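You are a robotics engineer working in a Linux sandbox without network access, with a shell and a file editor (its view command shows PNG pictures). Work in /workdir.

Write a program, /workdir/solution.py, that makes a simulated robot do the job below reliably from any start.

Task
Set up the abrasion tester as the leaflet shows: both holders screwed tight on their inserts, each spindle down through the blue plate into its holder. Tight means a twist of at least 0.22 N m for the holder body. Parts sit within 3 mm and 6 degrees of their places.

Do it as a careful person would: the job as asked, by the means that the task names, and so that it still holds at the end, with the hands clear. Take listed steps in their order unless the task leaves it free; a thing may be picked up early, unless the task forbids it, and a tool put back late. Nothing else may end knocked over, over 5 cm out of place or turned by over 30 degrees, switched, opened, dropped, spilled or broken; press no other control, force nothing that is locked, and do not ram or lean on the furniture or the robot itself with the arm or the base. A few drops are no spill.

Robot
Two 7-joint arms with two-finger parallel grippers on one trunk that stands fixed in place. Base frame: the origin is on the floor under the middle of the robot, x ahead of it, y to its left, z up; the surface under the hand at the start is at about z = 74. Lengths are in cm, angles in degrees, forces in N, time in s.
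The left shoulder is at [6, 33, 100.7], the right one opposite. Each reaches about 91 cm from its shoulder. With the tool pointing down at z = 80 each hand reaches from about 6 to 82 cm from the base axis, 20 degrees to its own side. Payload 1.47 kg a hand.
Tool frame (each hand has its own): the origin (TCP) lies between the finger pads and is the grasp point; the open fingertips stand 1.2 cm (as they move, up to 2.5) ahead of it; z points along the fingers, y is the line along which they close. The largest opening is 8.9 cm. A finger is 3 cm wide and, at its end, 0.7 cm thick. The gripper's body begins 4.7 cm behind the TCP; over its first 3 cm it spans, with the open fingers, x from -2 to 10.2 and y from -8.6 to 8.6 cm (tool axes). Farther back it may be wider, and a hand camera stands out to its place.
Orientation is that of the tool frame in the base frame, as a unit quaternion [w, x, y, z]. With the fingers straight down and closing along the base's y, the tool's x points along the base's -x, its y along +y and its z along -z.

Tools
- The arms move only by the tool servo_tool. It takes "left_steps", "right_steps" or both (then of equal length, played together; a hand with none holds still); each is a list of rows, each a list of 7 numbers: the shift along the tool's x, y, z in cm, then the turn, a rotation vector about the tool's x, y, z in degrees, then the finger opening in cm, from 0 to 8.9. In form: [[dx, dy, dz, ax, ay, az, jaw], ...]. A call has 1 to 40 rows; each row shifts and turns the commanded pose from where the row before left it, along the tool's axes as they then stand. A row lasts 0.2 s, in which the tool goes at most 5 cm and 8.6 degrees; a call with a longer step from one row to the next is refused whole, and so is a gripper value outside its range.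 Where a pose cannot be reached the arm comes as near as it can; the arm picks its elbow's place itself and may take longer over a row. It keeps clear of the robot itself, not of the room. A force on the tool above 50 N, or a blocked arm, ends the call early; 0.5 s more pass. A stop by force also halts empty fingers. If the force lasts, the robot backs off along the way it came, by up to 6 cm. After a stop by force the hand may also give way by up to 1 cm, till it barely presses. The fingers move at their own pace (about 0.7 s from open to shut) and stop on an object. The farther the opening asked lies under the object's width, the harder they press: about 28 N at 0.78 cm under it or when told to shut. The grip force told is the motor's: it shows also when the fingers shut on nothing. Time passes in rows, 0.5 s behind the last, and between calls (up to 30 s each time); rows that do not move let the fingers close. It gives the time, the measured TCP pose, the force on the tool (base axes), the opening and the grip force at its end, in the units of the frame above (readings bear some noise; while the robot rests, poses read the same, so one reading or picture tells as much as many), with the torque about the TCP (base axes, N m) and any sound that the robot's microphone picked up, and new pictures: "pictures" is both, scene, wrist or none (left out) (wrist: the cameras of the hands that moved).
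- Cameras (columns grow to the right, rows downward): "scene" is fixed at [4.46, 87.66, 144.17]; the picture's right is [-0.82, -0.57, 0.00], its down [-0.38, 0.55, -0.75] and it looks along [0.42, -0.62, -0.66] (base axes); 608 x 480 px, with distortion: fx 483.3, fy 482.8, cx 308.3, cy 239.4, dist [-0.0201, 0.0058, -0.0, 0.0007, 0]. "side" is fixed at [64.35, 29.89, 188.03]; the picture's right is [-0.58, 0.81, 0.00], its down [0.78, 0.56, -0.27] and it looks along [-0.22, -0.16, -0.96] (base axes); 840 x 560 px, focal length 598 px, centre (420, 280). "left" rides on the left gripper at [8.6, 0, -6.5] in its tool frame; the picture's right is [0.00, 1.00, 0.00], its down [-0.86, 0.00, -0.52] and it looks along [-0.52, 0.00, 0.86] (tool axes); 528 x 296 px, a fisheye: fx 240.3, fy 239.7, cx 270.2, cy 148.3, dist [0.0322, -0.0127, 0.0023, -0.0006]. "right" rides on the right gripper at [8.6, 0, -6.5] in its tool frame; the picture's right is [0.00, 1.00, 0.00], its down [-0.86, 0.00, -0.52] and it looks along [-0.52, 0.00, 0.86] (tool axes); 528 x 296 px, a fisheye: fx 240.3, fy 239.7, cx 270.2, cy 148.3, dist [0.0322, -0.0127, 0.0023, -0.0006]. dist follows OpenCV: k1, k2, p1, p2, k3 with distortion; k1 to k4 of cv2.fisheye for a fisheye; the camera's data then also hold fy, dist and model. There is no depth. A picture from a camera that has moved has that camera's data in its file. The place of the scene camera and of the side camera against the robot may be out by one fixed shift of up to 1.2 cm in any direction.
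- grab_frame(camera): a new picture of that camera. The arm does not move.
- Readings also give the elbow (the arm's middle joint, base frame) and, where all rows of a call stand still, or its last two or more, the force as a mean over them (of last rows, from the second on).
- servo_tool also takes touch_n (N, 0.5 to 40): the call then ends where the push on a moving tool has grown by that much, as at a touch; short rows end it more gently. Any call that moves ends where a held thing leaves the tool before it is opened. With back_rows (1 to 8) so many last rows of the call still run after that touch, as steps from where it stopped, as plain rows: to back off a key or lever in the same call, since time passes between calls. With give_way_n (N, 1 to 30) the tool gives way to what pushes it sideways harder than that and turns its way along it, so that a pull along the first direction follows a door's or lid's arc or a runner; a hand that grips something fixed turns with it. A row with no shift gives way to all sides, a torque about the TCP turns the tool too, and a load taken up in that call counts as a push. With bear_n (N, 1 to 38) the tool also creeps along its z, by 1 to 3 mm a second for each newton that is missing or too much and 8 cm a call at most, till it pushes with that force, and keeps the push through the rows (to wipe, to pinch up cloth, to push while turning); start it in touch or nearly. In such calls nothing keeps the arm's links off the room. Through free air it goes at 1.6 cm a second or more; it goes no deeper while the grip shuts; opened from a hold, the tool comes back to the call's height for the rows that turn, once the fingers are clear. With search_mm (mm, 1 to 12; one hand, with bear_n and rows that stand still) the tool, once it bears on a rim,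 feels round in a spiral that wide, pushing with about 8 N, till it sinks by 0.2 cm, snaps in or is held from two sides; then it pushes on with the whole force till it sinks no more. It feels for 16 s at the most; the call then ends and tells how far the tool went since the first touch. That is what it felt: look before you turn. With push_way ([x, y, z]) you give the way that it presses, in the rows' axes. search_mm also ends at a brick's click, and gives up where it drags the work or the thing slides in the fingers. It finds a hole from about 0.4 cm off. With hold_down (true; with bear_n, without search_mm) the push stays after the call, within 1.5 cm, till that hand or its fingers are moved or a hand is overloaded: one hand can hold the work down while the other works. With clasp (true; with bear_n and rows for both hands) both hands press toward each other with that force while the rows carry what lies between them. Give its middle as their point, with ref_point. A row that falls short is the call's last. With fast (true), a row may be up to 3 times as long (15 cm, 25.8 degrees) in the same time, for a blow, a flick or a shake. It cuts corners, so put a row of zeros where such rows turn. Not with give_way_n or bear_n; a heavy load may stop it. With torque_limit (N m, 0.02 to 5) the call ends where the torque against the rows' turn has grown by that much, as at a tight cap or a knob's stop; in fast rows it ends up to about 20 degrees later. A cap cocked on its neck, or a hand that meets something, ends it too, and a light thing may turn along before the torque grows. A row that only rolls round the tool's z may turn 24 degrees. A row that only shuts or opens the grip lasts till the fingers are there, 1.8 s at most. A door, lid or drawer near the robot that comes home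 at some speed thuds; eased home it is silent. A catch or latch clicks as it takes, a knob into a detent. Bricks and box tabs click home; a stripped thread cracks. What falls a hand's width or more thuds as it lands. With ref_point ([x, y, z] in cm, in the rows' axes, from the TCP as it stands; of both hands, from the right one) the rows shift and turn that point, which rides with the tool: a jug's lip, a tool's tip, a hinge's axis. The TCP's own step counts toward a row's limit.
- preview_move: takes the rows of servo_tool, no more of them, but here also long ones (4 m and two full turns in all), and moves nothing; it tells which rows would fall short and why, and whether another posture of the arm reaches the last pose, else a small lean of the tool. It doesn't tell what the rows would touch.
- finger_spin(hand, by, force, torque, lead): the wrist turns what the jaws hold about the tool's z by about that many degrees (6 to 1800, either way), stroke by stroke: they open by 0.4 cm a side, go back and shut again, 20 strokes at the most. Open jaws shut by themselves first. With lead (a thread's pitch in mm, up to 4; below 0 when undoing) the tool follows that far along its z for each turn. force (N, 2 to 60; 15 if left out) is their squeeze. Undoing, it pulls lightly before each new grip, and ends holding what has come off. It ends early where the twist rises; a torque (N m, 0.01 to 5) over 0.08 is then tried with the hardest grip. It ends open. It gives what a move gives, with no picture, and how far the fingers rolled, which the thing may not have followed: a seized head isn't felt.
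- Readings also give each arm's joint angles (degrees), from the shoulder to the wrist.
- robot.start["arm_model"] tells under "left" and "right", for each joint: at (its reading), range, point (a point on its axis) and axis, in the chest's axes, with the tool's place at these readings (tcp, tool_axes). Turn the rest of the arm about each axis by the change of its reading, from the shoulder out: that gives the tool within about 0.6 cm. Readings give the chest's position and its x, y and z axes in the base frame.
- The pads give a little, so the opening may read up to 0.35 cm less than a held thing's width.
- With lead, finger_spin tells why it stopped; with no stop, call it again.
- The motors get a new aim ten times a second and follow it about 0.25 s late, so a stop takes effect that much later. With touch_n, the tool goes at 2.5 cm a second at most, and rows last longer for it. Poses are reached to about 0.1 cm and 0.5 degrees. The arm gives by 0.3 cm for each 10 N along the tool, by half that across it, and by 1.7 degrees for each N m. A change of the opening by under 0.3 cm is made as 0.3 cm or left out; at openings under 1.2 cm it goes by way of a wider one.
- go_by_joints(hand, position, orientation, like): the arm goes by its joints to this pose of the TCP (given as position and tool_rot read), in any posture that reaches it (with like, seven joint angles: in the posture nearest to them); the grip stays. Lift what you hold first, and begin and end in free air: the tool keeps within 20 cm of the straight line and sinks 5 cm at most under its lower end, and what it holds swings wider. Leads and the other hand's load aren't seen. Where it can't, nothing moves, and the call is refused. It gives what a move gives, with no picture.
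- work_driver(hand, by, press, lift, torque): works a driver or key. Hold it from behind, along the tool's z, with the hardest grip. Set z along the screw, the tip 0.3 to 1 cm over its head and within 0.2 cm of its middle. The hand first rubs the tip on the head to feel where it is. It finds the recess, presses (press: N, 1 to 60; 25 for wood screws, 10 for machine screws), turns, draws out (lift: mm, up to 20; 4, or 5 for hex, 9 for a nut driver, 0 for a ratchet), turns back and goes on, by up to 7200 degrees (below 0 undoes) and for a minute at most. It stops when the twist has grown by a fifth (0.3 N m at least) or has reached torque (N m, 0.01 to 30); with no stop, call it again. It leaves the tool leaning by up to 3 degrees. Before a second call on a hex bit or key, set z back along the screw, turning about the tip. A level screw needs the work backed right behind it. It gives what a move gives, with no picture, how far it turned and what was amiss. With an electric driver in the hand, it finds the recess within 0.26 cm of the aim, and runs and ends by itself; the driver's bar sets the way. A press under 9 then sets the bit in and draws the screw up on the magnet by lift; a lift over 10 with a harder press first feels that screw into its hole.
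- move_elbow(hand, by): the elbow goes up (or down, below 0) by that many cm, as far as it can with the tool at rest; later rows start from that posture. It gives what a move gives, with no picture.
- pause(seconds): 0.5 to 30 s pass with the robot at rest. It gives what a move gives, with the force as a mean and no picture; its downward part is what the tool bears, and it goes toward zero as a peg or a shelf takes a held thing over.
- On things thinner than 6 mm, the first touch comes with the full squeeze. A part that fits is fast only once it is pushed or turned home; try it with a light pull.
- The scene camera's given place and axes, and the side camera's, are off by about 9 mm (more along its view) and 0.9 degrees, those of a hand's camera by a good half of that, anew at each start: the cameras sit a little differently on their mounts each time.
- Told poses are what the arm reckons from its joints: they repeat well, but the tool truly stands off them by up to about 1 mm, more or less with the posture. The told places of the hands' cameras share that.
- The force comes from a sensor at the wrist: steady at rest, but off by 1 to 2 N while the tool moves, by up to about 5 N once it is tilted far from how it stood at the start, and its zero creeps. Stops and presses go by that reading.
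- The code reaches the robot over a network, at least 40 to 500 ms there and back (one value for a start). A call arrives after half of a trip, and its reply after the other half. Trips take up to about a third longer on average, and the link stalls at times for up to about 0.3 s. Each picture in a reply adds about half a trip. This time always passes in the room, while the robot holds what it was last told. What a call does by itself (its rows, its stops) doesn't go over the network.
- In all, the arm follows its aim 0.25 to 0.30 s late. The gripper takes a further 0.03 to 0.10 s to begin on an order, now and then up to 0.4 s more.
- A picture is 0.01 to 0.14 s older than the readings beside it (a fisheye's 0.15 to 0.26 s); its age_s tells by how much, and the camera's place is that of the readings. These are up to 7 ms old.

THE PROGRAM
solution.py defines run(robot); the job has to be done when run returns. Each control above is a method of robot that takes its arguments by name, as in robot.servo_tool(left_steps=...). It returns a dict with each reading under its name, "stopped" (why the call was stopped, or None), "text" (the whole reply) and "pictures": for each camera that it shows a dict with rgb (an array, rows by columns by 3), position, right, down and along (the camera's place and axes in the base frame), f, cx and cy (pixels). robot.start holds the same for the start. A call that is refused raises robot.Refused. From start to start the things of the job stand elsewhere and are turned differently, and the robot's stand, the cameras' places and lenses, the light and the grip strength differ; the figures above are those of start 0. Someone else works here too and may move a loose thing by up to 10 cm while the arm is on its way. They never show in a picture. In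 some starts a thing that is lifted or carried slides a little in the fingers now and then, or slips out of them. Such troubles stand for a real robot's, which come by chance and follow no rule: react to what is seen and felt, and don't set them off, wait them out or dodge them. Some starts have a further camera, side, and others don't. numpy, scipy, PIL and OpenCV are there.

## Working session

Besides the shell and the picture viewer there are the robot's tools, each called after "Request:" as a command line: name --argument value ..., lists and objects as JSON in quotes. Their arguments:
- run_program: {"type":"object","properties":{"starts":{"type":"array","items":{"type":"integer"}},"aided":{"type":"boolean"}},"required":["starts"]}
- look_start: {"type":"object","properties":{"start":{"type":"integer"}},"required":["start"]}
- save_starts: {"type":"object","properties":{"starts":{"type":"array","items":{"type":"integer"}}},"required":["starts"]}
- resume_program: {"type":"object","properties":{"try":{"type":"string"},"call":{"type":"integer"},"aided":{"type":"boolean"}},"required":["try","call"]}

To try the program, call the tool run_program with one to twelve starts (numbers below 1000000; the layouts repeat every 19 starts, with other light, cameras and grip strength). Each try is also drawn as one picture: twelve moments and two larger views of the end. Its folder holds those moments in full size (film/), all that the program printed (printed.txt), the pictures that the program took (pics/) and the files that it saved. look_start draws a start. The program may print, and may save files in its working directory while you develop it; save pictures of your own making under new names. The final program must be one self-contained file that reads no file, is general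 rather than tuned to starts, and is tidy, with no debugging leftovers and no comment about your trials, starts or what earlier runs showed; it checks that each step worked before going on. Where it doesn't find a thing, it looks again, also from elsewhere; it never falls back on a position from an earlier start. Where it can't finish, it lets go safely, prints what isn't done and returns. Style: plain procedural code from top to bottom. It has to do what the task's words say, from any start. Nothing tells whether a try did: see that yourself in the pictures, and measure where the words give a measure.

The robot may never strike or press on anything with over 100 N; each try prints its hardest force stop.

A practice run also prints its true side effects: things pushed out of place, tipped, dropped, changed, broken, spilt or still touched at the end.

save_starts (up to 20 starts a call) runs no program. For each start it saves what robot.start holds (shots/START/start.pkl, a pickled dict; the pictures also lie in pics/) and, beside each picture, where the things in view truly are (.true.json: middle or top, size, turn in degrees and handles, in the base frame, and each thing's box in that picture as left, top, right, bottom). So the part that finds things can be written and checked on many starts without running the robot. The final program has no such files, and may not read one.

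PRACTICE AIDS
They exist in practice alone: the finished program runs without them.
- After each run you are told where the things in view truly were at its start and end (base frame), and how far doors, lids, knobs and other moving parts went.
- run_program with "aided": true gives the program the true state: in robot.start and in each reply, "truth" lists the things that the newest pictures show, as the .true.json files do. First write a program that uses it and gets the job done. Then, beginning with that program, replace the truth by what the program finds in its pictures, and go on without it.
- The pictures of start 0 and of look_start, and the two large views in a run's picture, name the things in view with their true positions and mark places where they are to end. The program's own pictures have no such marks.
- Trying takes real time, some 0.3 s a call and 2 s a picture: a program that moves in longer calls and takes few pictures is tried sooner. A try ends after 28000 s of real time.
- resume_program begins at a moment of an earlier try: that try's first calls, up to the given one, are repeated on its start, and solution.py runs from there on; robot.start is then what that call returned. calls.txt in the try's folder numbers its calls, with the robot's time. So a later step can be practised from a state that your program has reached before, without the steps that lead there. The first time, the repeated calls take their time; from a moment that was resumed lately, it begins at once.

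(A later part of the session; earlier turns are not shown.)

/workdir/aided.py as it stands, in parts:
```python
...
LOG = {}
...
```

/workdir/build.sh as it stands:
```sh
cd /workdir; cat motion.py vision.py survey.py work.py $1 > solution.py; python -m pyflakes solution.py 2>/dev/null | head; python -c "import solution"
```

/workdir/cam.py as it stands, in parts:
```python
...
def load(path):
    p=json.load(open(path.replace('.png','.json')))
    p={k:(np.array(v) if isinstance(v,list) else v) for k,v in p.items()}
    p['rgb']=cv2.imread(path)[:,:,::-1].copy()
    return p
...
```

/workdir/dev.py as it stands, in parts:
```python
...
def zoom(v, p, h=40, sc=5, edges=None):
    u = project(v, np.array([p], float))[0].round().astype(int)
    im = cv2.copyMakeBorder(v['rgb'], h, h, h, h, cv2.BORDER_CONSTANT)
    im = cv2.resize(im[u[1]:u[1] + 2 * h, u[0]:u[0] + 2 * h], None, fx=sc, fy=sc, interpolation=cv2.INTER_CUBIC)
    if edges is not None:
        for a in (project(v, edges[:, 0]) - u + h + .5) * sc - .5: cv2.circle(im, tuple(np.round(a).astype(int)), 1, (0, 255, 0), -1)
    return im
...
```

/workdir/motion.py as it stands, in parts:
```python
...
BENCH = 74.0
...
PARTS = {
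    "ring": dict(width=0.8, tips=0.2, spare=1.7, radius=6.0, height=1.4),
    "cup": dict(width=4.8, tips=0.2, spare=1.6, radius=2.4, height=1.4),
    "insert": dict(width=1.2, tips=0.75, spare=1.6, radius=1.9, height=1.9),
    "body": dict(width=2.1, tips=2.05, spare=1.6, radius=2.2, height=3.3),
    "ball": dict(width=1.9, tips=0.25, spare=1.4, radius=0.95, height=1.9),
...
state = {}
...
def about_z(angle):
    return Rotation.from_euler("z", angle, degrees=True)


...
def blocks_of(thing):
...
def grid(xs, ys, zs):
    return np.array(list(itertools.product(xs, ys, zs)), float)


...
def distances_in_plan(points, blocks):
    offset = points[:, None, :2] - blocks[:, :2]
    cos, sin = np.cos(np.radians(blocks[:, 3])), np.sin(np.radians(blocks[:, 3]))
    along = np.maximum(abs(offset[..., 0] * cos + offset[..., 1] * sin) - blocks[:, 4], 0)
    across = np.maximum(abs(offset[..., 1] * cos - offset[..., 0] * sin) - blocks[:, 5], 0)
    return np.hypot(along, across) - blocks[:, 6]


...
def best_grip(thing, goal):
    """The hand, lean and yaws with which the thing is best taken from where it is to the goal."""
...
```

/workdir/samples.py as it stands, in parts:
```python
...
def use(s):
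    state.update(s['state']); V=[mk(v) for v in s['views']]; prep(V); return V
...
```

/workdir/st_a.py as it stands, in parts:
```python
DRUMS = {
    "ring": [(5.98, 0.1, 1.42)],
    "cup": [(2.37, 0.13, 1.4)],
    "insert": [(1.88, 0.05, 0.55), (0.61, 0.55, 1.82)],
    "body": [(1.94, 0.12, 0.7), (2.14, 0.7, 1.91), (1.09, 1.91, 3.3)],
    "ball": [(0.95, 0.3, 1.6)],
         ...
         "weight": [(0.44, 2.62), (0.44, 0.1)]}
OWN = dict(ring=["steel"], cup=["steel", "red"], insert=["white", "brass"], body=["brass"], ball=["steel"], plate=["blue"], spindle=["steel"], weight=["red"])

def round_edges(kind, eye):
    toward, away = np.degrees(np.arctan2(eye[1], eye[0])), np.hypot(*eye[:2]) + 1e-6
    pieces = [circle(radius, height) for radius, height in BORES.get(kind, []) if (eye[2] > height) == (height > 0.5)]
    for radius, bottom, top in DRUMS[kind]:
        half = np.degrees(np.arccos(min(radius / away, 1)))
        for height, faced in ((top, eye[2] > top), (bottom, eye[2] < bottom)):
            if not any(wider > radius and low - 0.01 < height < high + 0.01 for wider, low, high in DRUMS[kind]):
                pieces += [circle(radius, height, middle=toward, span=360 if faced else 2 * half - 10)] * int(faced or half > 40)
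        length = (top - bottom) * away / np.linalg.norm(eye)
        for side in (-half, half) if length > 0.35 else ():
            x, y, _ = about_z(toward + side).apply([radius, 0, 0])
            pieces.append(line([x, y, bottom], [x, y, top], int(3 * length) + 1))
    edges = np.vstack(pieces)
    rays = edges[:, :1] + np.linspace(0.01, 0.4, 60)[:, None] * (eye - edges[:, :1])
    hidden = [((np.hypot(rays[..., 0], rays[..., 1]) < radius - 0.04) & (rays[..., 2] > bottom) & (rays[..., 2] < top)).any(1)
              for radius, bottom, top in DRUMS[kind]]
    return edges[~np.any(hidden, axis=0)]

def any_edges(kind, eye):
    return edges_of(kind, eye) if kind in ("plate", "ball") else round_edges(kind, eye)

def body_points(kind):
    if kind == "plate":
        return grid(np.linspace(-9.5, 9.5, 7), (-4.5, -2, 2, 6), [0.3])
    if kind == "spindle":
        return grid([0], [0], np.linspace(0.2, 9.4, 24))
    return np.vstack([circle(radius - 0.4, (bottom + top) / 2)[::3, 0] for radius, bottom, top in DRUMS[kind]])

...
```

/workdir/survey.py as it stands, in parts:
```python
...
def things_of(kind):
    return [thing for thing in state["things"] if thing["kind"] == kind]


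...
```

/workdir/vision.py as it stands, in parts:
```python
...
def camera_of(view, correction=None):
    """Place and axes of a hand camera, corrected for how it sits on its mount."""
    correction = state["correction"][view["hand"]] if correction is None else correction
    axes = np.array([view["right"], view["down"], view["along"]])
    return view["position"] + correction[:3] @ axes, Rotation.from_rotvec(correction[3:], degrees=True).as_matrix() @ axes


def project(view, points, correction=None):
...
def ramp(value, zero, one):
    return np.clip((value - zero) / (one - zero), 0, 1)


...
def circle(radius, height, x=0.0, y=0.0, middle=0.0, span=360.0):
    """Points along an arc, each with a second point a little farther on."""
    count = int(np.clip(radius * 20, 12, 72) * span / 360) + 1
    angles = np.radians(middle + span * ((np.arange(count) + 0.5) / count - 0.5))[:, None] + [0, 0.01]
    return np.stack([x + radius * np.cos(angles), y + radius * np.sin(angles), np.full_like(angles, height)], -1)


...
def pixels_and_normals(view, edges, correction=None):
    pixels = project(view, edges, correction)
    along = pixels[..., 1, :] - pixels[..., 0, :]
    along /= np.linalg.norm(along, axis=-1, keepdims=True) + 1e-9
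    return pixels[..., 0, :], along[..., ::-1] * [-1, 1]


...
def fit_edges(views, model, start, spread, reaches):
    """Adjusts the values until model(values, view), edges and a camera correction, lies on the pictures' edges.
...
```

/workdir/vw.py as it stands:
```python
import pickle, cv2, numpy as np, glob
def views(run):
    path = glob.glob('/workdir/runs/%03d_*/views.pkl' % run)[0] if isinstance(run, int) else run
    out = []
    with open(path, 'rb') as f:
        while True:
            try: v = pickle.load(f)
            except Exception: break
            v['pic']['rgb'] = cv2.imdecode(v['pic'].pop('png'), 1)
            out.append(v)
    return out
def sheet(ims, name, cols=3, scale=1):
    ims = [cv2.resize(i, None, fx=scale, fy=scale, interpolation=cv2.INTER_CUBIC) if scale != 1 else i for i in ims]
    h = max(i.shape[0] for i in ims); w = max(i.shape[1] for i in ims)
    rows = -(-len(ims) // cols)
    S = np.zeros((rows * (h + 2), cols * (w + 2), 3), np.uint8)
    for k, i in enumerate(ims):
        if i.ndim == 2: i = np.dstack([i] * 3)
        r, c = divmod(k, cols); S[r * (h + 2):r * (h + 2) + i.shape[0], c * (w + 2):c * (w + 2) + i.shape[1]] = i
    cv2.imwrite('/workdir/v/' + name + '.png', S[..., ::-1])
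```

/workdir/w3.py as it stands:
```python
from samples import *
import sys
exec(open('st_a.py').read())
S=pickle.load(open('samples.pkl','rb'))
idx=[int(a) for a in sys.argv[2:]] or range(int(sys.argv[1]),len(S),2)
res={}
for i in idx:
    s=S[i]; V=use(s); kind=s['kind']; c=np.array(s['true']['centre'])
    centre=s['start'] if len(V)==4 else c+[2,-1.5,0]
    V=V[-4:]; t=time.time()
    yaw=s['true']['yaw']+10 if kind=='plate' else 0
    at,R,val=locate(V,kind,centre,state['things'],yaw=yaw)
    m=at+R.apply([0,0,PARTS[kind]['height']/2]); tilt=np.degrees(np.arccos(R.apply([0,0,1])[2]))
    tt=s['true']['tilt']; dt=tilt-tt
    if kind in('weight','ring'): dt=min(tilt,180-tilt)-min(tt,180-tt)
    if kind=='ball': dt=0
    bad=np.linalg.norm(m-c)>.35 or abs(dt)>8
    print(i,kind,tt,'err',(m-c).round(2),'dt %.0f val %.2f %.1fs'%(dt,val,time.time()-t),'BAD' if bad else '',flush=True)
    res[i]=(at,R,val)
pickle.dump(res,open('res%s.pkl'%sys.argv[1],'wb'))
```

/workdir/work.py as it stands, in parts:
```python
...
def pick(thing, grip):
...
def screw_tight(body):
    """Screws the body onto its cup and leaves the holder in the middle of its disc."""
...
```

```bash
cd /workdir; python - <<'E'
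s=open('st_a.py').read()
head=s[:s.index('OWN = dict')]+s[s.index('def round_edges'):s.index('def body_points')]
open('st_b.py','w').write(head+'''
def band(colour, radius, *heights, facing=0):
    """Points of one colour around a part's axis; facing tells if they show only from above (1) or below (-1)."""
    around = np.arange(16) * 2.4
    return colour, np.c_[radius * np.cos(around), radius * np.sin(around), np.linspace(heights[0], heights[-1], 16)], facing

SKINS = {
    "ring": [band("steel", 5.6, 0.4, 1.1), band("steel", -5.6, 0.4, 1.1)],
    "cup": [band("steel", 2.2, 0.7), band("plain", 3.2, 0.7), band("red", 1.0, 0.6, facing=1), band("red", 0.9, 0, facing=-1)],
    "insert": [band("white", 1.3, 0.55, facing=1), band("white", 0.3, 1.2, facing=1), band("brass", 1.3, 0, facing=-1)],
    "body": [band("brass", 1.7, 0.3, 1.7), band("brass", 0.7, 2.2, 3)],
    "ball": [band("steel", 0.5, 0.95), band("busy", 0.5, 0.95), band("shiny", 0.4, 0.95), band("plain", 1.7, 0.95)],
    "plate": [("blue", grid(np.linspace(-9.5, 9.5, 4), (-4.5, -2, 2, 6), [0.3]), 0)],
    "spindle": [band("steel", 0, 0.3, 4.8), band("dark", 0.6, 5.75), band("steel", 0, 6.7, 9.3), band("plain", 1.4, -1, 10.6)],
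    "weight": [band("red", 2.0, 0.4, 2.3)],
}

def middle(kind):
    return np.array([0, 0, 5.75 if kind == "spindle" else PARTS[kind]["height"] / 2 if kind != 'plate' else 0.3])

def more_colours(view):
    c = {k: v.astype(np.float32) / 255 for k, v in view["colours"].items()}
    c["steel"] = (1 - c["teal"]) * (1 - c["cloth"]) * (1 - c["red"]) * (1 - c["brass"]) * (1 - c["blue"]) * np.maximum(c["busy"], 1 - c["white"])
    c["white"] = c["white"] * (1 - c["cloth"])
    c["plain"] = 1 - c["steel"]
    return c

def height_map(centre, half, others):
    xs = np.arange(-half, half + 0.1, 0.25)
    points = grid(xs, xs, [0]) + [*centre[:2], 0]
    blocks = np.array([b for t in others for b in blocks_of(t)])
    return np.max(np.where(distances_in_plan(points, blocks) <= 0, blocks[:, 2], BENCH), axis=1).reshape(len(xs), -1).astype(np.float32)

def sample(image, pixels):
    flat = pixels.reshape(-1, 2).astype(np.float32)
    padded = np.pad(flat, ((0, -len(flat) % 1024), (0, 0))).reshape(-1, 1024, 2)
    return cv2.remap(image, padded, None, cv2.INTER_LINEAR).reshape(-1, *image.shape[2:])[:len(flat)].reshape(pixels.shape[:-1] + image.shape[2:])

def locate(views, kind, centre, others, half=13, yaw=0.0, dbg=None):
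    rng = np.random.default_rng(0)
    mid = middle(kind)
    ground = height_map(centre, half + 16, others)
    def floor(points):
        return sample(ground, ((points[..., 1::-1] - centre[1::-1] + half + 16) * 4).round())
    inside = np.vstack([p for c, p, f in SKINS[kind] if c != "plain"]) - mid
    size = max(np.linalg.norm(inside, axis=1).max(), 1.5)
    table = []
    for elevation in np.radians(np.arange(-90, 91, 10)):
        edges = any_edges(kind, mid + 25 * np.array([np.cos(elevation), 0, np.sin(elevation)])) - mid
        table.append(edges[np.linspace(0, len(edges) - 1, 56).astype(int)])
    table = np.array(table)
    maps = [more_colours(view) for view in views]
    def put(points, c, m): return points @ m.transpose(0, 2, 1) + c[:, None]
    def colour_score(c, m):
        logs, weights = 0, 1e-3
        for colour, points, facing in SKINS[kind]:
            points = put(points - mid, c, m)
            total, count = 0, 1e-3
            for view, cm in zip(views, maps):
                toward = camera_of(view)[0] - c
                shows = ramp(facing * np.sum(m[:, :, 2] * toward, 1) / np.linalg.norm(toward, axis=1), 0.2, 0.5) if facing else 1
                pixels = project(view, points); clear = sample(view["clear"], pixels)
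                total = total + shows * np.mean(clear * sample(cm[colour], pixels), 1); count = count + shows * clear.mean(1)
            weight = np.minimum(count, 1) if facing else 1
            logs = logs + weight * np.log(total / np.maximum(count, 0.01 if facing else 2) + 0.05); weights = weights + weight
        points = put(inside, c, m)
        return np.exp(logs / weights) * np.mean(points[..., 2] > floor(points) - 0.2, axis=1) ** 2
    def edge_score(c, m, blur):
        total, count = 0, 20
        for view in views:
            eye = np.einsum("nji,nj->ni", m, camera_of(view)[0] - c)
            rows = np.round(np.degrees(np.arctan2(eye[:, 2], np.hypot(eye[:, 0], eye[:, 1]))) / 10).astype(int) + 9
            spun = m if kind == "plate" else m @ Rotation.from_euler("z", np.arctan2(eye[:, 1], eye[:, 0])[:, None]).as_matrix()
            pixels, normals = pixels_and_normals(view, put(table[rows].reshape(len(c), -1, 3), c, spun).reshape(len(c), -1, 2, 3))
            smooth = cv2.GaussianBlur(view["rgb"].astype(np.float32), (0, 0), blur)
            steps = np.linalg.norm(sample(smooth, pixels + blur * normals) - sample(smooth, pixels - blur * normals), axis=-1)
            clear = sample(view["clear"], pixels)
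            total = total + np.sum(clear * steps / (steps + 25), 1); count = count + clear.sum(1)
        return total / count
    def scores(c, r, blur):
        m = r.as_matrix()
        return colour_score(c, m) * edge_score(c, m, blur) * (1 + 0.08 * (m[:, 2, 2] > 0.9999))
    hull = (np.vstack([circle(r, z)[::3, 0] for r, lo, hi in DRUMS[kind] for z in (lo, hi)]) if kind not in ('plate', 'ball') else SKINS[kind][0][1] * [1.2, 1.1, 0]) - mid
    def rest(c, r):
        points = put(hull, c, r.as_matrix())
        return c + np.max(floor(points) - points[..., 2], 1)[:, None] * [0, 0, 1]
    xs = np.arange(-half, half + 0.1, 0.33)
    plan = grid(xs, xs, [0]) + [*centre[:2], 0]
    plan[:, 2] = floor(plan)
    count = 30000
    if kind in ("ring", "plate"):
        rotations = Rotation.from_rotvec(rng.normal(0, [12, 12, 15], (count, 3)), degrees=True) * about_z(yaw)
        centres = rest(centre + rng.normal(0, 5, (count, 3)), rotations) + rng.normal(0, .5, (count, 3))
    else:
        cloud = np.vstack([plan + [0, 0, up] for up in np.arange(0.9, 7, 0.6)])
        core = [s for s in SKINS[kind] if s[0] != 'plain']
        weight = 1
        for view, cm in zip(views, maps):
            pixels = project(view, cloud)
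            own = cm["dark"] if kind == "spindle" else np.max([cm[s[0]] for s in core], 0)
            busy = cv2.GaussianBlur(cm["busy"], (0, 0), 6)
            clear = sample(view["clear"], pixels)
            weight = weight * (clear * sample(cv2.GaussianBlur(own, (0, 0), 2) * np.sqrt(busy), pixels) + (1 - clear) * 0.25 + .02) ** (6 / len(views))
        centres = cloud[rng.choice(len(cloud), count, p=weight / weight.sum())] + rng.uniform(-.2, .2, (count, 3))
        rotations = Rotation.random(count, rng)
    if kind == 'ball':
        centres, rotations = plan + mid, Rotation.identity(len(plan))
    elif kind not in ("plate", "spindle"):
        centres = np.vstack([centres, plan + mid]); rotations = Rotation.concatenate([rotations, Rotation.identity(len(plan))])
    value = colour_score(centres, rotations.as_matrix())
    order = np.argsort(-value)[:9000]
    centres, rotations = centres[order], rotations[order]
    value = scores(centres, rotations, 2.5)
    for keep, spread, blur in ((200, .6, 2.5), (120, .4, 2.5), (60, .3, 2.0), (40, .25, 1.5), (30, .15, 1.5), (20, .12, 1.2), (12, .08, 1.0), (8, .05, 1.0)):
        order = np.argsort(-value)
        cells = np.c_[centres / 1.5, rotations.as_matrix()[:, :, 2] * 1.5].round()[order]
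        order = order[np.sort(np.unique(cells, axis=0, return_index=True)[1])][:keep]
        order = np.repeat(order, 2400 // keep)
        jitter = rng.normal(0, spread, (len(order), 6)) * (np.arange(len(order)) % (2400 // keep) > 0)[:, None]
        jitter[::3, 3:] = 0
        centres = centres[order] + jitter[:, :3]
        rotations = Rotation.from_rotvec(jitter[:, 3:] / size * (kind != 'ball')) * rotations[order]
        if kind == 'ball': centres[:, 2] = floor(centres) + 0.95
        value = scores(centres, rotations, blur)
    best = value.argmax()
    at, R = centres[best] - rotations[best].apply(mid), rotations[best]
    shapes = {id(v): any_edges(kind, R.inv().apply(camera_of(v)[0] - at)) - mid for v in views}
    def model(x, v): return shapes[id(v)] @ (Rotation.from_rotvec(x[3:], degrees=True) * R).as_matrix().T + centres[best] + x[:3], None
    x, share = fit_edges(views, model, np.zeros(6), np.array([.3, .3, .3, 3, 3, 3] if kind != 'ball' else [.3, .3, .01, .01, .01, .01]), (3, 2))
    R = Rotation.from_rotvec(x[3:], degrees=True) * R; c = centres[best] + x[:3]
    m = R.as_matrix()[None]
    return c - R.apply(mid), R, (value[best], colour_score(c[None], m)[0], edge_score(c[None], m, 1.0)[0], share)
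''')
s=open('w3.py').read().replace('st_a','st_b').replace("val %.2f %.1fs'%(dt,val,","val %s %.1fs'%(dt,np.round(val,2),")
open('w3.py','w').write(s)
E
cat > two.sh <<'E'
export OMP_NUM_THREADS=1 OPENBLAS_NUM_THREADS=1; python $1 0 > o0.txt 2>&1 & python $1 1 > o1.txt 2>&1; wait; cat o0.txt o1.txt | sort -k2,2 -k1,1n
E
sh two.sh w3.py
```

```text
5 ball 28 err [10.5   5.08  1.45] dt 0 val [0.42 0.81 0.48 0.37] 4.2s BAD
18 ball 86 err [-0.12 -0.02  0.06] dt 0 val [0.54 0.98 0.51 0.88] 4.3s 
43 ball 11 err [-0.11  0.01  0.03] dt 0 val [0.56 0.91 0.57 0.78] 4.0s 
44 ball 38 err [-0.18 -0.06  0.04] dt 0 val [0.5  0.92 0.49 0.75] 4.0s 
51 ball 19 err [-0.23  0.09  0.03] dt 0 val [0.41 0.93 0.41 0.73] 4.3s 
53 ball 69 err [ 5.93 -3.86 14.43] dt 0 val [0.36 0.83 0.38 0.53] 4.1s BAD
70 ball 63 err [-0.02  0.09  0.17] dt 0 val [0.48 0.91 0.49 0.76] 4.2s 
4 body 0 err [0.   0.05 0.06] dt 1 val [0.57 0.98 0.53 0.8 ] 4.6s 
17 body 0 err [-0.02 -0.02  0.03] dt 1 val [0.58 1.04 0.51 0.77] 4.4s 
25 body 180 err [-0.01  0.11  0.07] dt -1 val [0.55 0.98 0.56 0.84] 5.3s 
35 body 50 err [ 0.03 -0.1  -0.02] dt 1 val [0.54 1.05 0.51 0.83] 4.8s 
42 body 9 err [-0.27  0.2   0.02] dt 21 val [0.46 0.83 0.47 0.58] 4.5s BAD
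50 body 0 err [-0.08  0.01  0.  ] dt 2 val [0.56 0.99 0.52 0.89] 4.5s 
69 body 0 err [-0.   -0.03 -0.09] dt 1 val [0.59 1.02 0.53 0.8 ] 4.3s 
1 cup 80 err [-0.03 -0.03  0.08] dt 1 val [0.37 0.73 0.49 0.7 ] 5.9s 
6 cup 0 err [ 0.05 -0.02  0.02] dt 2 val [0.52 0.83 0.56 0.87] 5.7s 
14 cup 0 err [-0.01 -0.07 -0.03] dt 2 val [0.58 0.9  0.59 0.93] 5.6s 
19 cup 59 err [ 0.11  0.1  -0.  ] dt 0 val [0.39 0.77 0.48 0.69] 6.2s 
23 cup 68 err [0.05 0.04 0.06] dt 0 val [0.38 0.76 0.5  0.74] 6.1s 
32 cup 0 err [ 0.   -0.13 -0.01] dt 0 val [0.52 0.86 0.55 0.89] 6.0s 
36 cup 180 err [ 0.07 -0.08  0.07] dt -1 val [0.51 0.91 0.59 0.94] 6.1s 
40 cup 90 err [-0.05  0.1   0.05] dt -0 val [0.33 0.69 0.44 0.73] 5.8s 
45 cup 0 err [ 0.03 -0.03  0.  ] dt 1 val [0.61 0.93 0.6  0.97] 5.7s 
48 cup 0 err [-0.12  0.05 -0.01] dt 1 val [0.52 0.87 0.54 0.86] 5.5s 
54 cup 180 err [ 0.   -0.01  0.03] dt -1 val [0.53 1.02 0.51 0.96] 5.7s 
66 cup 90 err [-0.11 -0.11  0.04] dt 1 val [0.3  0.58 0.45 0.56] 5.9s 
71 cup 0 err [-0.    0.04 -0.01] dt 0 val [0.63 0.96 0.59 0.95] 5.7s 
3 insert 135 err [ 0.01 -0.04  0.19] dt 1 val [0.59 0.95 0.59 0.83] 6.1s 
16 insert 0 err [0.1  0.01 0.08] dt 1 val [0.64 1.02 0.57 0.74] 4.9s 
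24 insert 0 err [0.03 0.04 0.08] dt 1 val [0.62 0.99 0.53 0.74] 5.0s 
26 insert 0 err [-1.43  5.94  0.08] dt 1 val [0.67 0.91 0.59 0.83] 5.3s BAD
34 insert 0 err [ 0.1  -0.03  0.1 ] dt 2 val [0.75 1.04 0.67 0.86] 5.2s 
41 insert 0 err [-0.05  0.08  0.04] dt 1 val [0.62 0.97 0.58 0.8 ] 5.0s 
49 insert 135 err [0.02 0.01 0.11] dt 1 val [0.7  1.02 0.67 0.9 ] 5.2s 
52 insert 0 err [0.03 0.03 0.  ] dt 0 val [0.68 1.01 0.61 0.83] 5.2s 
68 insert 0 err [-6.91 -2.59 -1.84] dt 7 val [0.41 0.45 0.4  0.37] 5.3s BAD
9 plate 25 err [ 0.03 -0.06  0.07] dt -0 val [0.52 0.92 0.55 0.83] 4.7s 
39 plate 19 err [-0.03 -0.12 -0.01] dt 1 val [0.5  0.88 0.58 0.86] 4.3s 
47 plate 23 err [ 0.02 -0.02  0.08] dt -1 val [0.51 0.92 0.55 0.88] 4.1s 
56 plate 15 err [ 0.06 -0.01  0.03] dt 0 val [0.56 0.94 0.59 0.88] 4.2s 
74 plate 9 err [ 0.08 -0.11 -0.17] dt -0 val [0.37 0.65 0.47 0.52] 4.1s 
0 ring 0 err [-0.02 -0.04  0.02] dt 0 val [0.52 0.89 0.51 0.83] 5.2s 
2 ring 24 err [ 0.07 -0.03  0.03] dt 0 val [0.45 0.9  0.5  0.85] 5.2s 
13 ring 9 err [-0.01 -0.03 -0.06] dt 0 val [0.54 0.96 0.55 0.95] 4.9s 
15 ring 15 err [ 0.02  0.   -0.  ] dt -0 val [0.49 0.91 0.53 0.87] 5.2s 
31 ring 27 err [-0.02 -0.1  -0.02] dt -0 val [0.45 0.85 0.52 0.94] 5.2s 
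33 ring 15 err [-0.04 -0.07 -0.04] dt 1 val [0.47 0.93 0.5  0.88] 4.8s 
65 ring 13 err [ 0.02 -0.1  -0.03] dt -0 val [0.53 0.96 0.53 0.87] 5.1s 
67 ring 16 err [-0.11  0.76 -1.27] dt -14 val [0.49 0.94 0.46 0.47] 4.6s BAD
7 spindle 84 err [-0.08  0.01 -0.06] dt -1 val [0.46 0.91 0.5  0.78] 5.8s 
10 spindle 84 err [0.02 0.06 0.12] dt 1 val [0.48 0.93 0.51 0.81] 5.5s 
11 spindle 84 err [ 0.   -0.09  0.04] dt -1 val [0.44 0.97 0.45 0.71] 5.5s 
20 spindle 84 err [0.13 0.06 0.15] dt 1 val [0.45 0.98 0.46 0.77] 5.4s 
27 spindle 90 err [-7.78 -9.16 -2.45] dt -14 val [0.33 0.77 0.4  0.46] 5.8s BAD
28 spindle 52 err [ 0.04 -0.07  0.13] dt 1 val [0.45 0.86 0.5  0.66] 5.2s 
30 spindle 42 err [ 0.6   0.4  -0.19] dt -8 val [0.37 0.8  0.42 0.47] 5.7s BAD
37 spindle 84 err [ 0.01 -0.04 -0.07] dt -1 val [0.46 0.99 0.47 0.81] 5.5s 
46 spindle 84 err [ 0.02  0.08 -0.02] dt -1 val [0.43 0.9  0.47 0.75] 5.4s 
55 spindle 84 err [-0.09  0.07  0.03] dt -0 val [0.45 0.9  0.5  0.76] 5.5s 
57 spindle 84 err [0.03 0.15 0.03] dt 1 val [0.52 0.97 0.53 0.69] 5.5s 
59 spindle 84 err [0.02 0.1  0.15] dt 1 val [0.54 0.93 0.57 0.63] 5.5s 
61 spindle 84 err [-0.04 -0.11  0.07] dt -1 val [0.49 0.96 0.5  0.71] 5.8s 
63 spindle 84 err [-0.15 -0.06 -0.03] dt 0 val [0.53 0.96 0.54 0.8 ] 5.5s 
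72 spindle 84 err [-0.06  0.06  0.13] dt 0 val [0.53 0.99 0.53 0.72] 6.0s 
8 weight 0 err [ 0.05 -0.02  0.04] dt 0 val [0.59 1.04 0.54 0.85] 3.9s 
12 weight 90 err [-0.83 -0.5   1.59] dt -22 val [0.21 0.6  0.25 0.25] 3.9s BAD
21 weight 20 err [0.04 0.03 0.07] dt -1 val [0.55 0.99 0.54 0.88] 4.5s 
22 weight 90 err [-0.04  0.07  0.08] dt -0 val [0.6  1.05 0.57 0.89] 3.8s 
29 weight 0 err [-1.33 -0.36 -0.34] dt 80 val [0.24 0.84 0.28 0.27] 4.5s BAD
38 weight 0 err [0.09 0.01 0.02] dt 1 val [0.69 1.02 0.62 0.9 ] 4.2s 
58 weight 93 err [-0.08  0.15  0.09] dt 1 val [0.63 1.05 0.6  0.9 ] 3.9s 
60 weight 0 err [-0.01  0.12 -0.01] dt 0 val [0.5  0.58 0.66 0.95] 4.1s 
62 weight 90 err [-0.02 -0.05  0.17] dt -1 val [0.61 1.05 0.58 0.94] 4.1s 
64 weight 0 err [-0.17 -0.01  0.1 ] dt 1 val [0.55 0.8  0.63 0.95] 4.1s 
73 weight 0 err [0.03 0.09 0.03] dt 0 val [0.72 1.04 0.64 0.99] 3.9s 
```

```bash
cd /workdir; cat > w4.py <<'E'
from samples import *
import sys
exec(open('st_b.py').read())
S=pickle.load(open('samples.pkl','rb'))
res={**pickle.load(open('res0.pkl','rb')),**pickle.load(open('res1.pkl','rb'))}
idx=[int(a) for a in sys.argv[1:]]
ims=[]
for i in idx:
    s=S[i]; V=use(s); kind=s['kind']; c=np.array(s['true']['centre']); at,R,val=res[i]
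    B=np.array([b for t in state['things'] for b in blocks_of(t)]); K=[t['kind'] for t in state['things'] for b in blocks_of(t)]
    d=distances_in_plan(c[None],B)[0]
    print(i,kind,c,[(k,round(float(x),1),round(float(b[2]),1)) for k,x,b in zip(K,d,B) if x<1.5])
    for v in V[-4:]:
        e=any_edges(kind,R.inv().apply(camera_of(v)[0]-at))@R.as_matrix().T+at
        ims.append(zoom(v,c,h=48,sc=2,edges=e))
n=len(idx)
sheet([ims[j*4+k] for k in range(4) for j in range(n)],'a',n)
E
python w4.py 5 53 42 67 27 30 12 29
```

```text
5 ball [54.6 20.3 78.3] [('base', 0.0, 77.4), ('base', 0.9, 82.4)]
53 ball [76.4 21.3 74.9] [('leaflet', 0.0, 77.6), ('leaflet', 1.4, 81.2)]
42 body [37.3 15.9 80.7] [('base', 0.0, 77.4), ('base', -1.1, 78.8), ('ring', -2.0, 78.8), ('insert', -1.0, 80.7)]
67 ring [39.4 12.3 79.7] [('base', 0.0, 77.4), ('base', -4.6, 78.8)]
27 spindle [52.3 20.9 79.8] [('base', 0.0, 77.4), ('base', -4.6, 78.8), ('ring', -5.4, 78.8), ('insert', -1.6, 80.7)]
30 spindle [47.6  6.8 77.8] [('base', 0.5, 77.4)]
12 weight [66.7 37.  76.5] [('leaflet', 0.0, 77.6), ('leaflet', 0.9, 81.2)]
29 weight [40.5 19.6 85.4] [('base', 0.0, 77.4), ('base', 0.5, 78.8), ('plate', 0.0, 84.1), ('ring', -0.8, 88.5)]
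```

View /workdir/v/a.png

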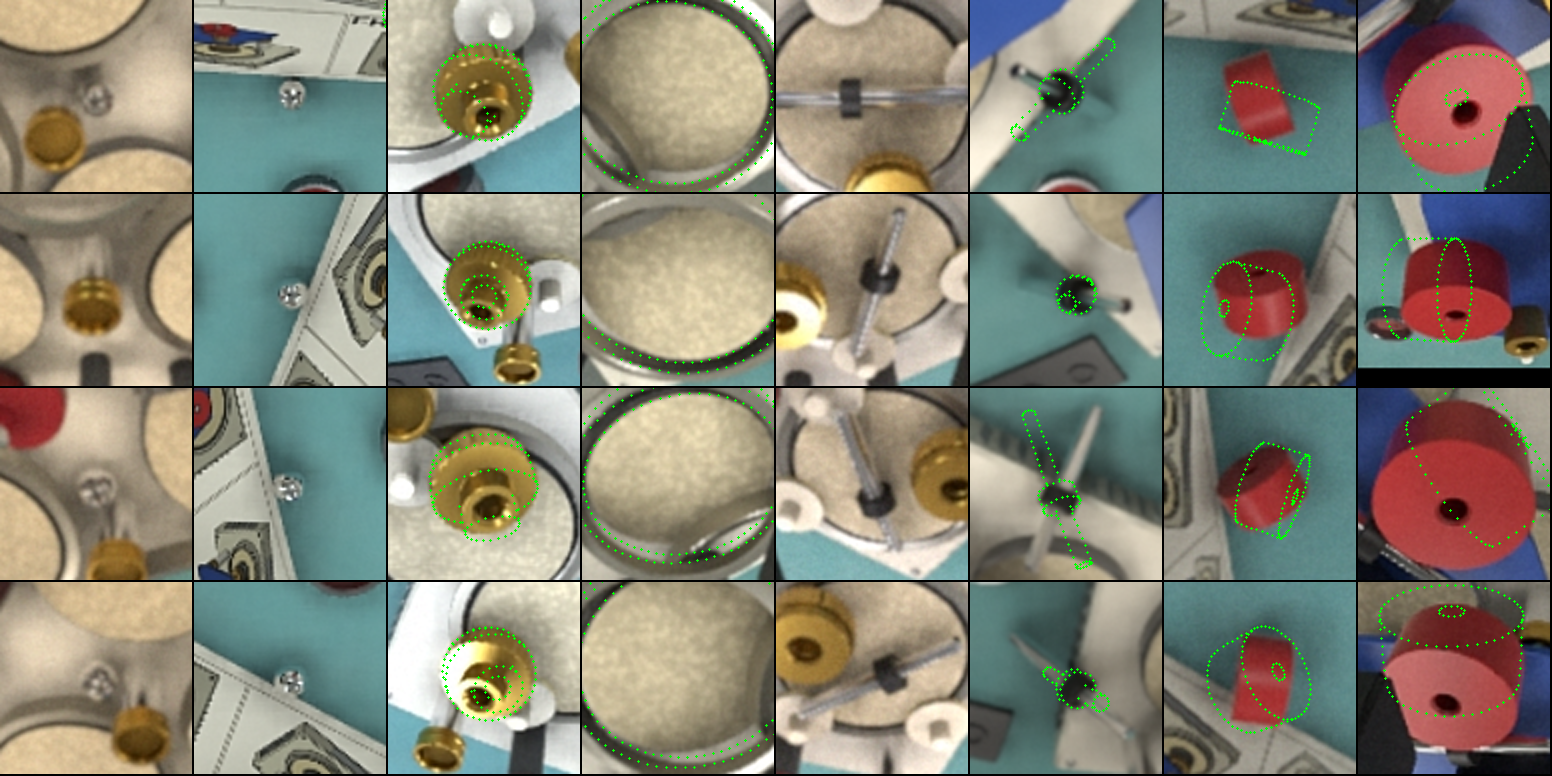

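```bash
cd /workdir; cat > resume.py <<'E'


class Resumed:
    def __init__(self, robot, start): self.robot, self.start = robot, start
    def __getattr__(self, k): return getattr(self.robot, k)
def restore(robot):
    snaps = pickle.load(open('/workdir/snaps.pkl', 'rb'))
    reply = robot.pause(seconds=0.5)
    s = min(snaps, key=lambda s: abs(s['time'] - reply['time']) + np.linalg.norm(s['pos'] - reply[s['hand'] + '_position']))
    cv2.setNumThreads(1)
    state.update(s['state']); state.update(robot=Resumed(robot, pickle.load(open('/workdir/shots/%d/start.pkl' % (s['start'] % 19), 'rb'))), reply=reply)
    LOG['n'] = s['call'] + 1
    return s
E
cat > snap.py <<'E'
import sys, pickle, glob
from vw import views
out=[]
for a in sys.argv[1:]:
    name,call=a.split(':')
    v=[v for v in views('/workdir/runs/%s/views.pkl'%name) if v['call']==int(call)][0]
    out.append(dict(time=v['time'],pos=v['pos'],hand=v['hand'],state=v['state'],call=v['call'],start=int(name.split('start')[1]),tag=v['tag']))
    print(name,call,v['tag'],v['time'])
pickle.dump(out,open('/workdir/snaps.pkl','wb'))
E
cat > x1.py <<'E'
def run(robot):
    s = restore(robot)
    try:
        if s['start'] == 39:
            cups = things_of('cup'); thing = max(cups, key=lambda t: t['at'][0]); base = things_of('base')[0]
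            goal = dict(at=np.array([52.2, 28.8, 78.8]), yaw=0, entry=78.8, ledge=74)
            pick(thing, best_grip(thing, goal))
        else:
            screw_tight([t for t in things_of('body') if t['at'][2] > 79 and not t.get('set')][0])
    except (Trouble, GiveUp) as e: print(e)
E
grep "check_placed body" runs/030_start45/out.txt runs/030_start53/out.txt; python snap.py 030_start39:127 030_start53:396 $(grep "check_placed body" runs/030_start45/out.txt | head -1 | awk '{print "030_start45:"$1}'); cat aided.py resume.py x1.py > both.py; sh build.sh both.py
```

```text
runs/030_start45/out.txt:213 413   see check_placed body [0.03 0.   0.  ] sh 0.84 err [ 5.08 40.16  5.95] tilt 0
runs/030_start45/out.txt:370 691   see check_placed body [ 0.03 -0.12  0.  ] sh 0.86 err [ 0.02 -0.    0.05] tilt 0
runs/030_start53/out.txt:235 460   see check_placed body [-0.    0.09  0.  ] sh 0.81 err [11.29 35.65  5.95] tilt 0
runs/030_start53/out.txt:396 756   see check_placed body [0.09 0.03 0.  ] sh 0.80 err [0.06 0.04 0.05] tilt 0
030_start39 127 check_placed 302.2
030_start53 396 check_placed 755.9
030_start45 213 check_placed 412.9
```

```bash
cd /workdir; ls -lt | head -40; wc -l motion.py vision.py survey.py work.py aided.py st_b.py resume.py x1.py; cat build.sh
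```

```text
total 177988
-rw-r--r--  1 agent agent     60555 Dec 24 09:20 solution.py
-rw-r--r--  1 agent agent      6380 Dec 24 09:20 both.py
-rw-r--r--  1 agent agent     11643 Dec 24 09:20 snaps.pkl
-rw-r--r--  1 agent agent       478 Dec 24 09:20 x1.py
-rw-r--r--  1 agent agent       423 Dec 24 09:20 snap.py
-rw-r--r--  1 agent agent       614 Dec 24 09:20 resume.py
-rw-r--r--  1 agent agent       811 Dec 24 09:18 w4.py
-rw-r--r--  1 agent agent      7836 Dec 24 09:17 res1.pkl
-rw-r--r--  1 agent agent      2705 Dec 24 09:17 o1.txt
-rw-r--r--  1 agent agent      8042 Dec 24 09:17 res0.pkl
-rw-r--r--  1 agent agent      2759 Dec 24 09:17 o0.txt
-rw-r--r--  1 agent agent       148 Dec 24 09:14 two.sh
-rw-r--r--  1 agent agent       937 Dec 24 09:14 w3.py
-rw-r--r--  1 agent agent     10421 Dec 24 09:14 st_b.py
-rw-r--r--  1 agent agent      8503 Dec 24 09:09 st_a.py
-rw-r--r--  1 agent agent       285 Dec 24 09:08 w2.py
-rw-r--r--  1 agent agent 181721204 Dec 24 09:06 samples.pkl
-rw-r--r--  1 agent agent      1361 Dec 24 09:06 samples.py
drwxr-xr-x 81 agent agent      4096 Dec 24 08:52 runs
-rw-r--r--  1 agent agent      4557 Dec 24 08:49 drill.py
-rw-r--r--  1 agent agent      5288 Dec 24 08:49 aided.py
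drwxr-xr-x  3 agent agent      4096 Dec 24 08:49 old
-rw-r--r--  1 agent agent       262 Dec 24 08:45 w1.py
-rw-r--r--  1 agent agent      4483 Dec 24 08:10 survey.py
-rw-r--r--  1 agent agent      1608 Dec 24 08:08 fake.py
-rw-r--r--  1 agent agent     17604 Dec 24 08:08 motion.py
-rw-r--r--  1 agent agent     13035 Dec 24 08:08 work.py
-rw-r--r--  1 agent agent      1219 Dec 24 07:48 u8.py
-rw-r--r--  1 agent agent     19053 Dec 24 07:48 vision.py
-rw-r--r--  1 agent agent      2422 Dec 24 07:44 u7.py
-rw-r--r--  1 agent agent      5058 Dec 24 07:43 cal25.pkl
-rw-r--r--  1 agent agent      1466 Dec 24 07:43 u6.py
-rw-r--r--  1 agent agent      3059 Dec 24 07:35 u5.py
-rw-r--r--  1 agent agent       719 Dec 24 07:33 u4.py
-rw-r--r--  1 agent agent      3092 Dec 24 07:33 dev.py
-rw-r--r--  1 agent agent       483 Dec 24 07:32 u3.py
-rw-r--r--  1 agent agent       699 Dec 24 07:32 u2.py
-rw-r--r--  1 agent agent       555 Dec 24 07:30 u1.py
-rw-r--r--  1 agent agent     45504 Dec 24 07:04 sol_aided_025.py
  402 motion.py
  337 vision.py
  110 survey.py
  312 work.py
   85 aided.py
  164 st_b.py
   13 resume.py
   10 x1.py
 1433 total
cd /workdir; cat motion.py vision.py survey.py work.py $1 > solution.py; python -m pyflakes solution.py 2>/dev/null | head; python -c "import solution"
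```

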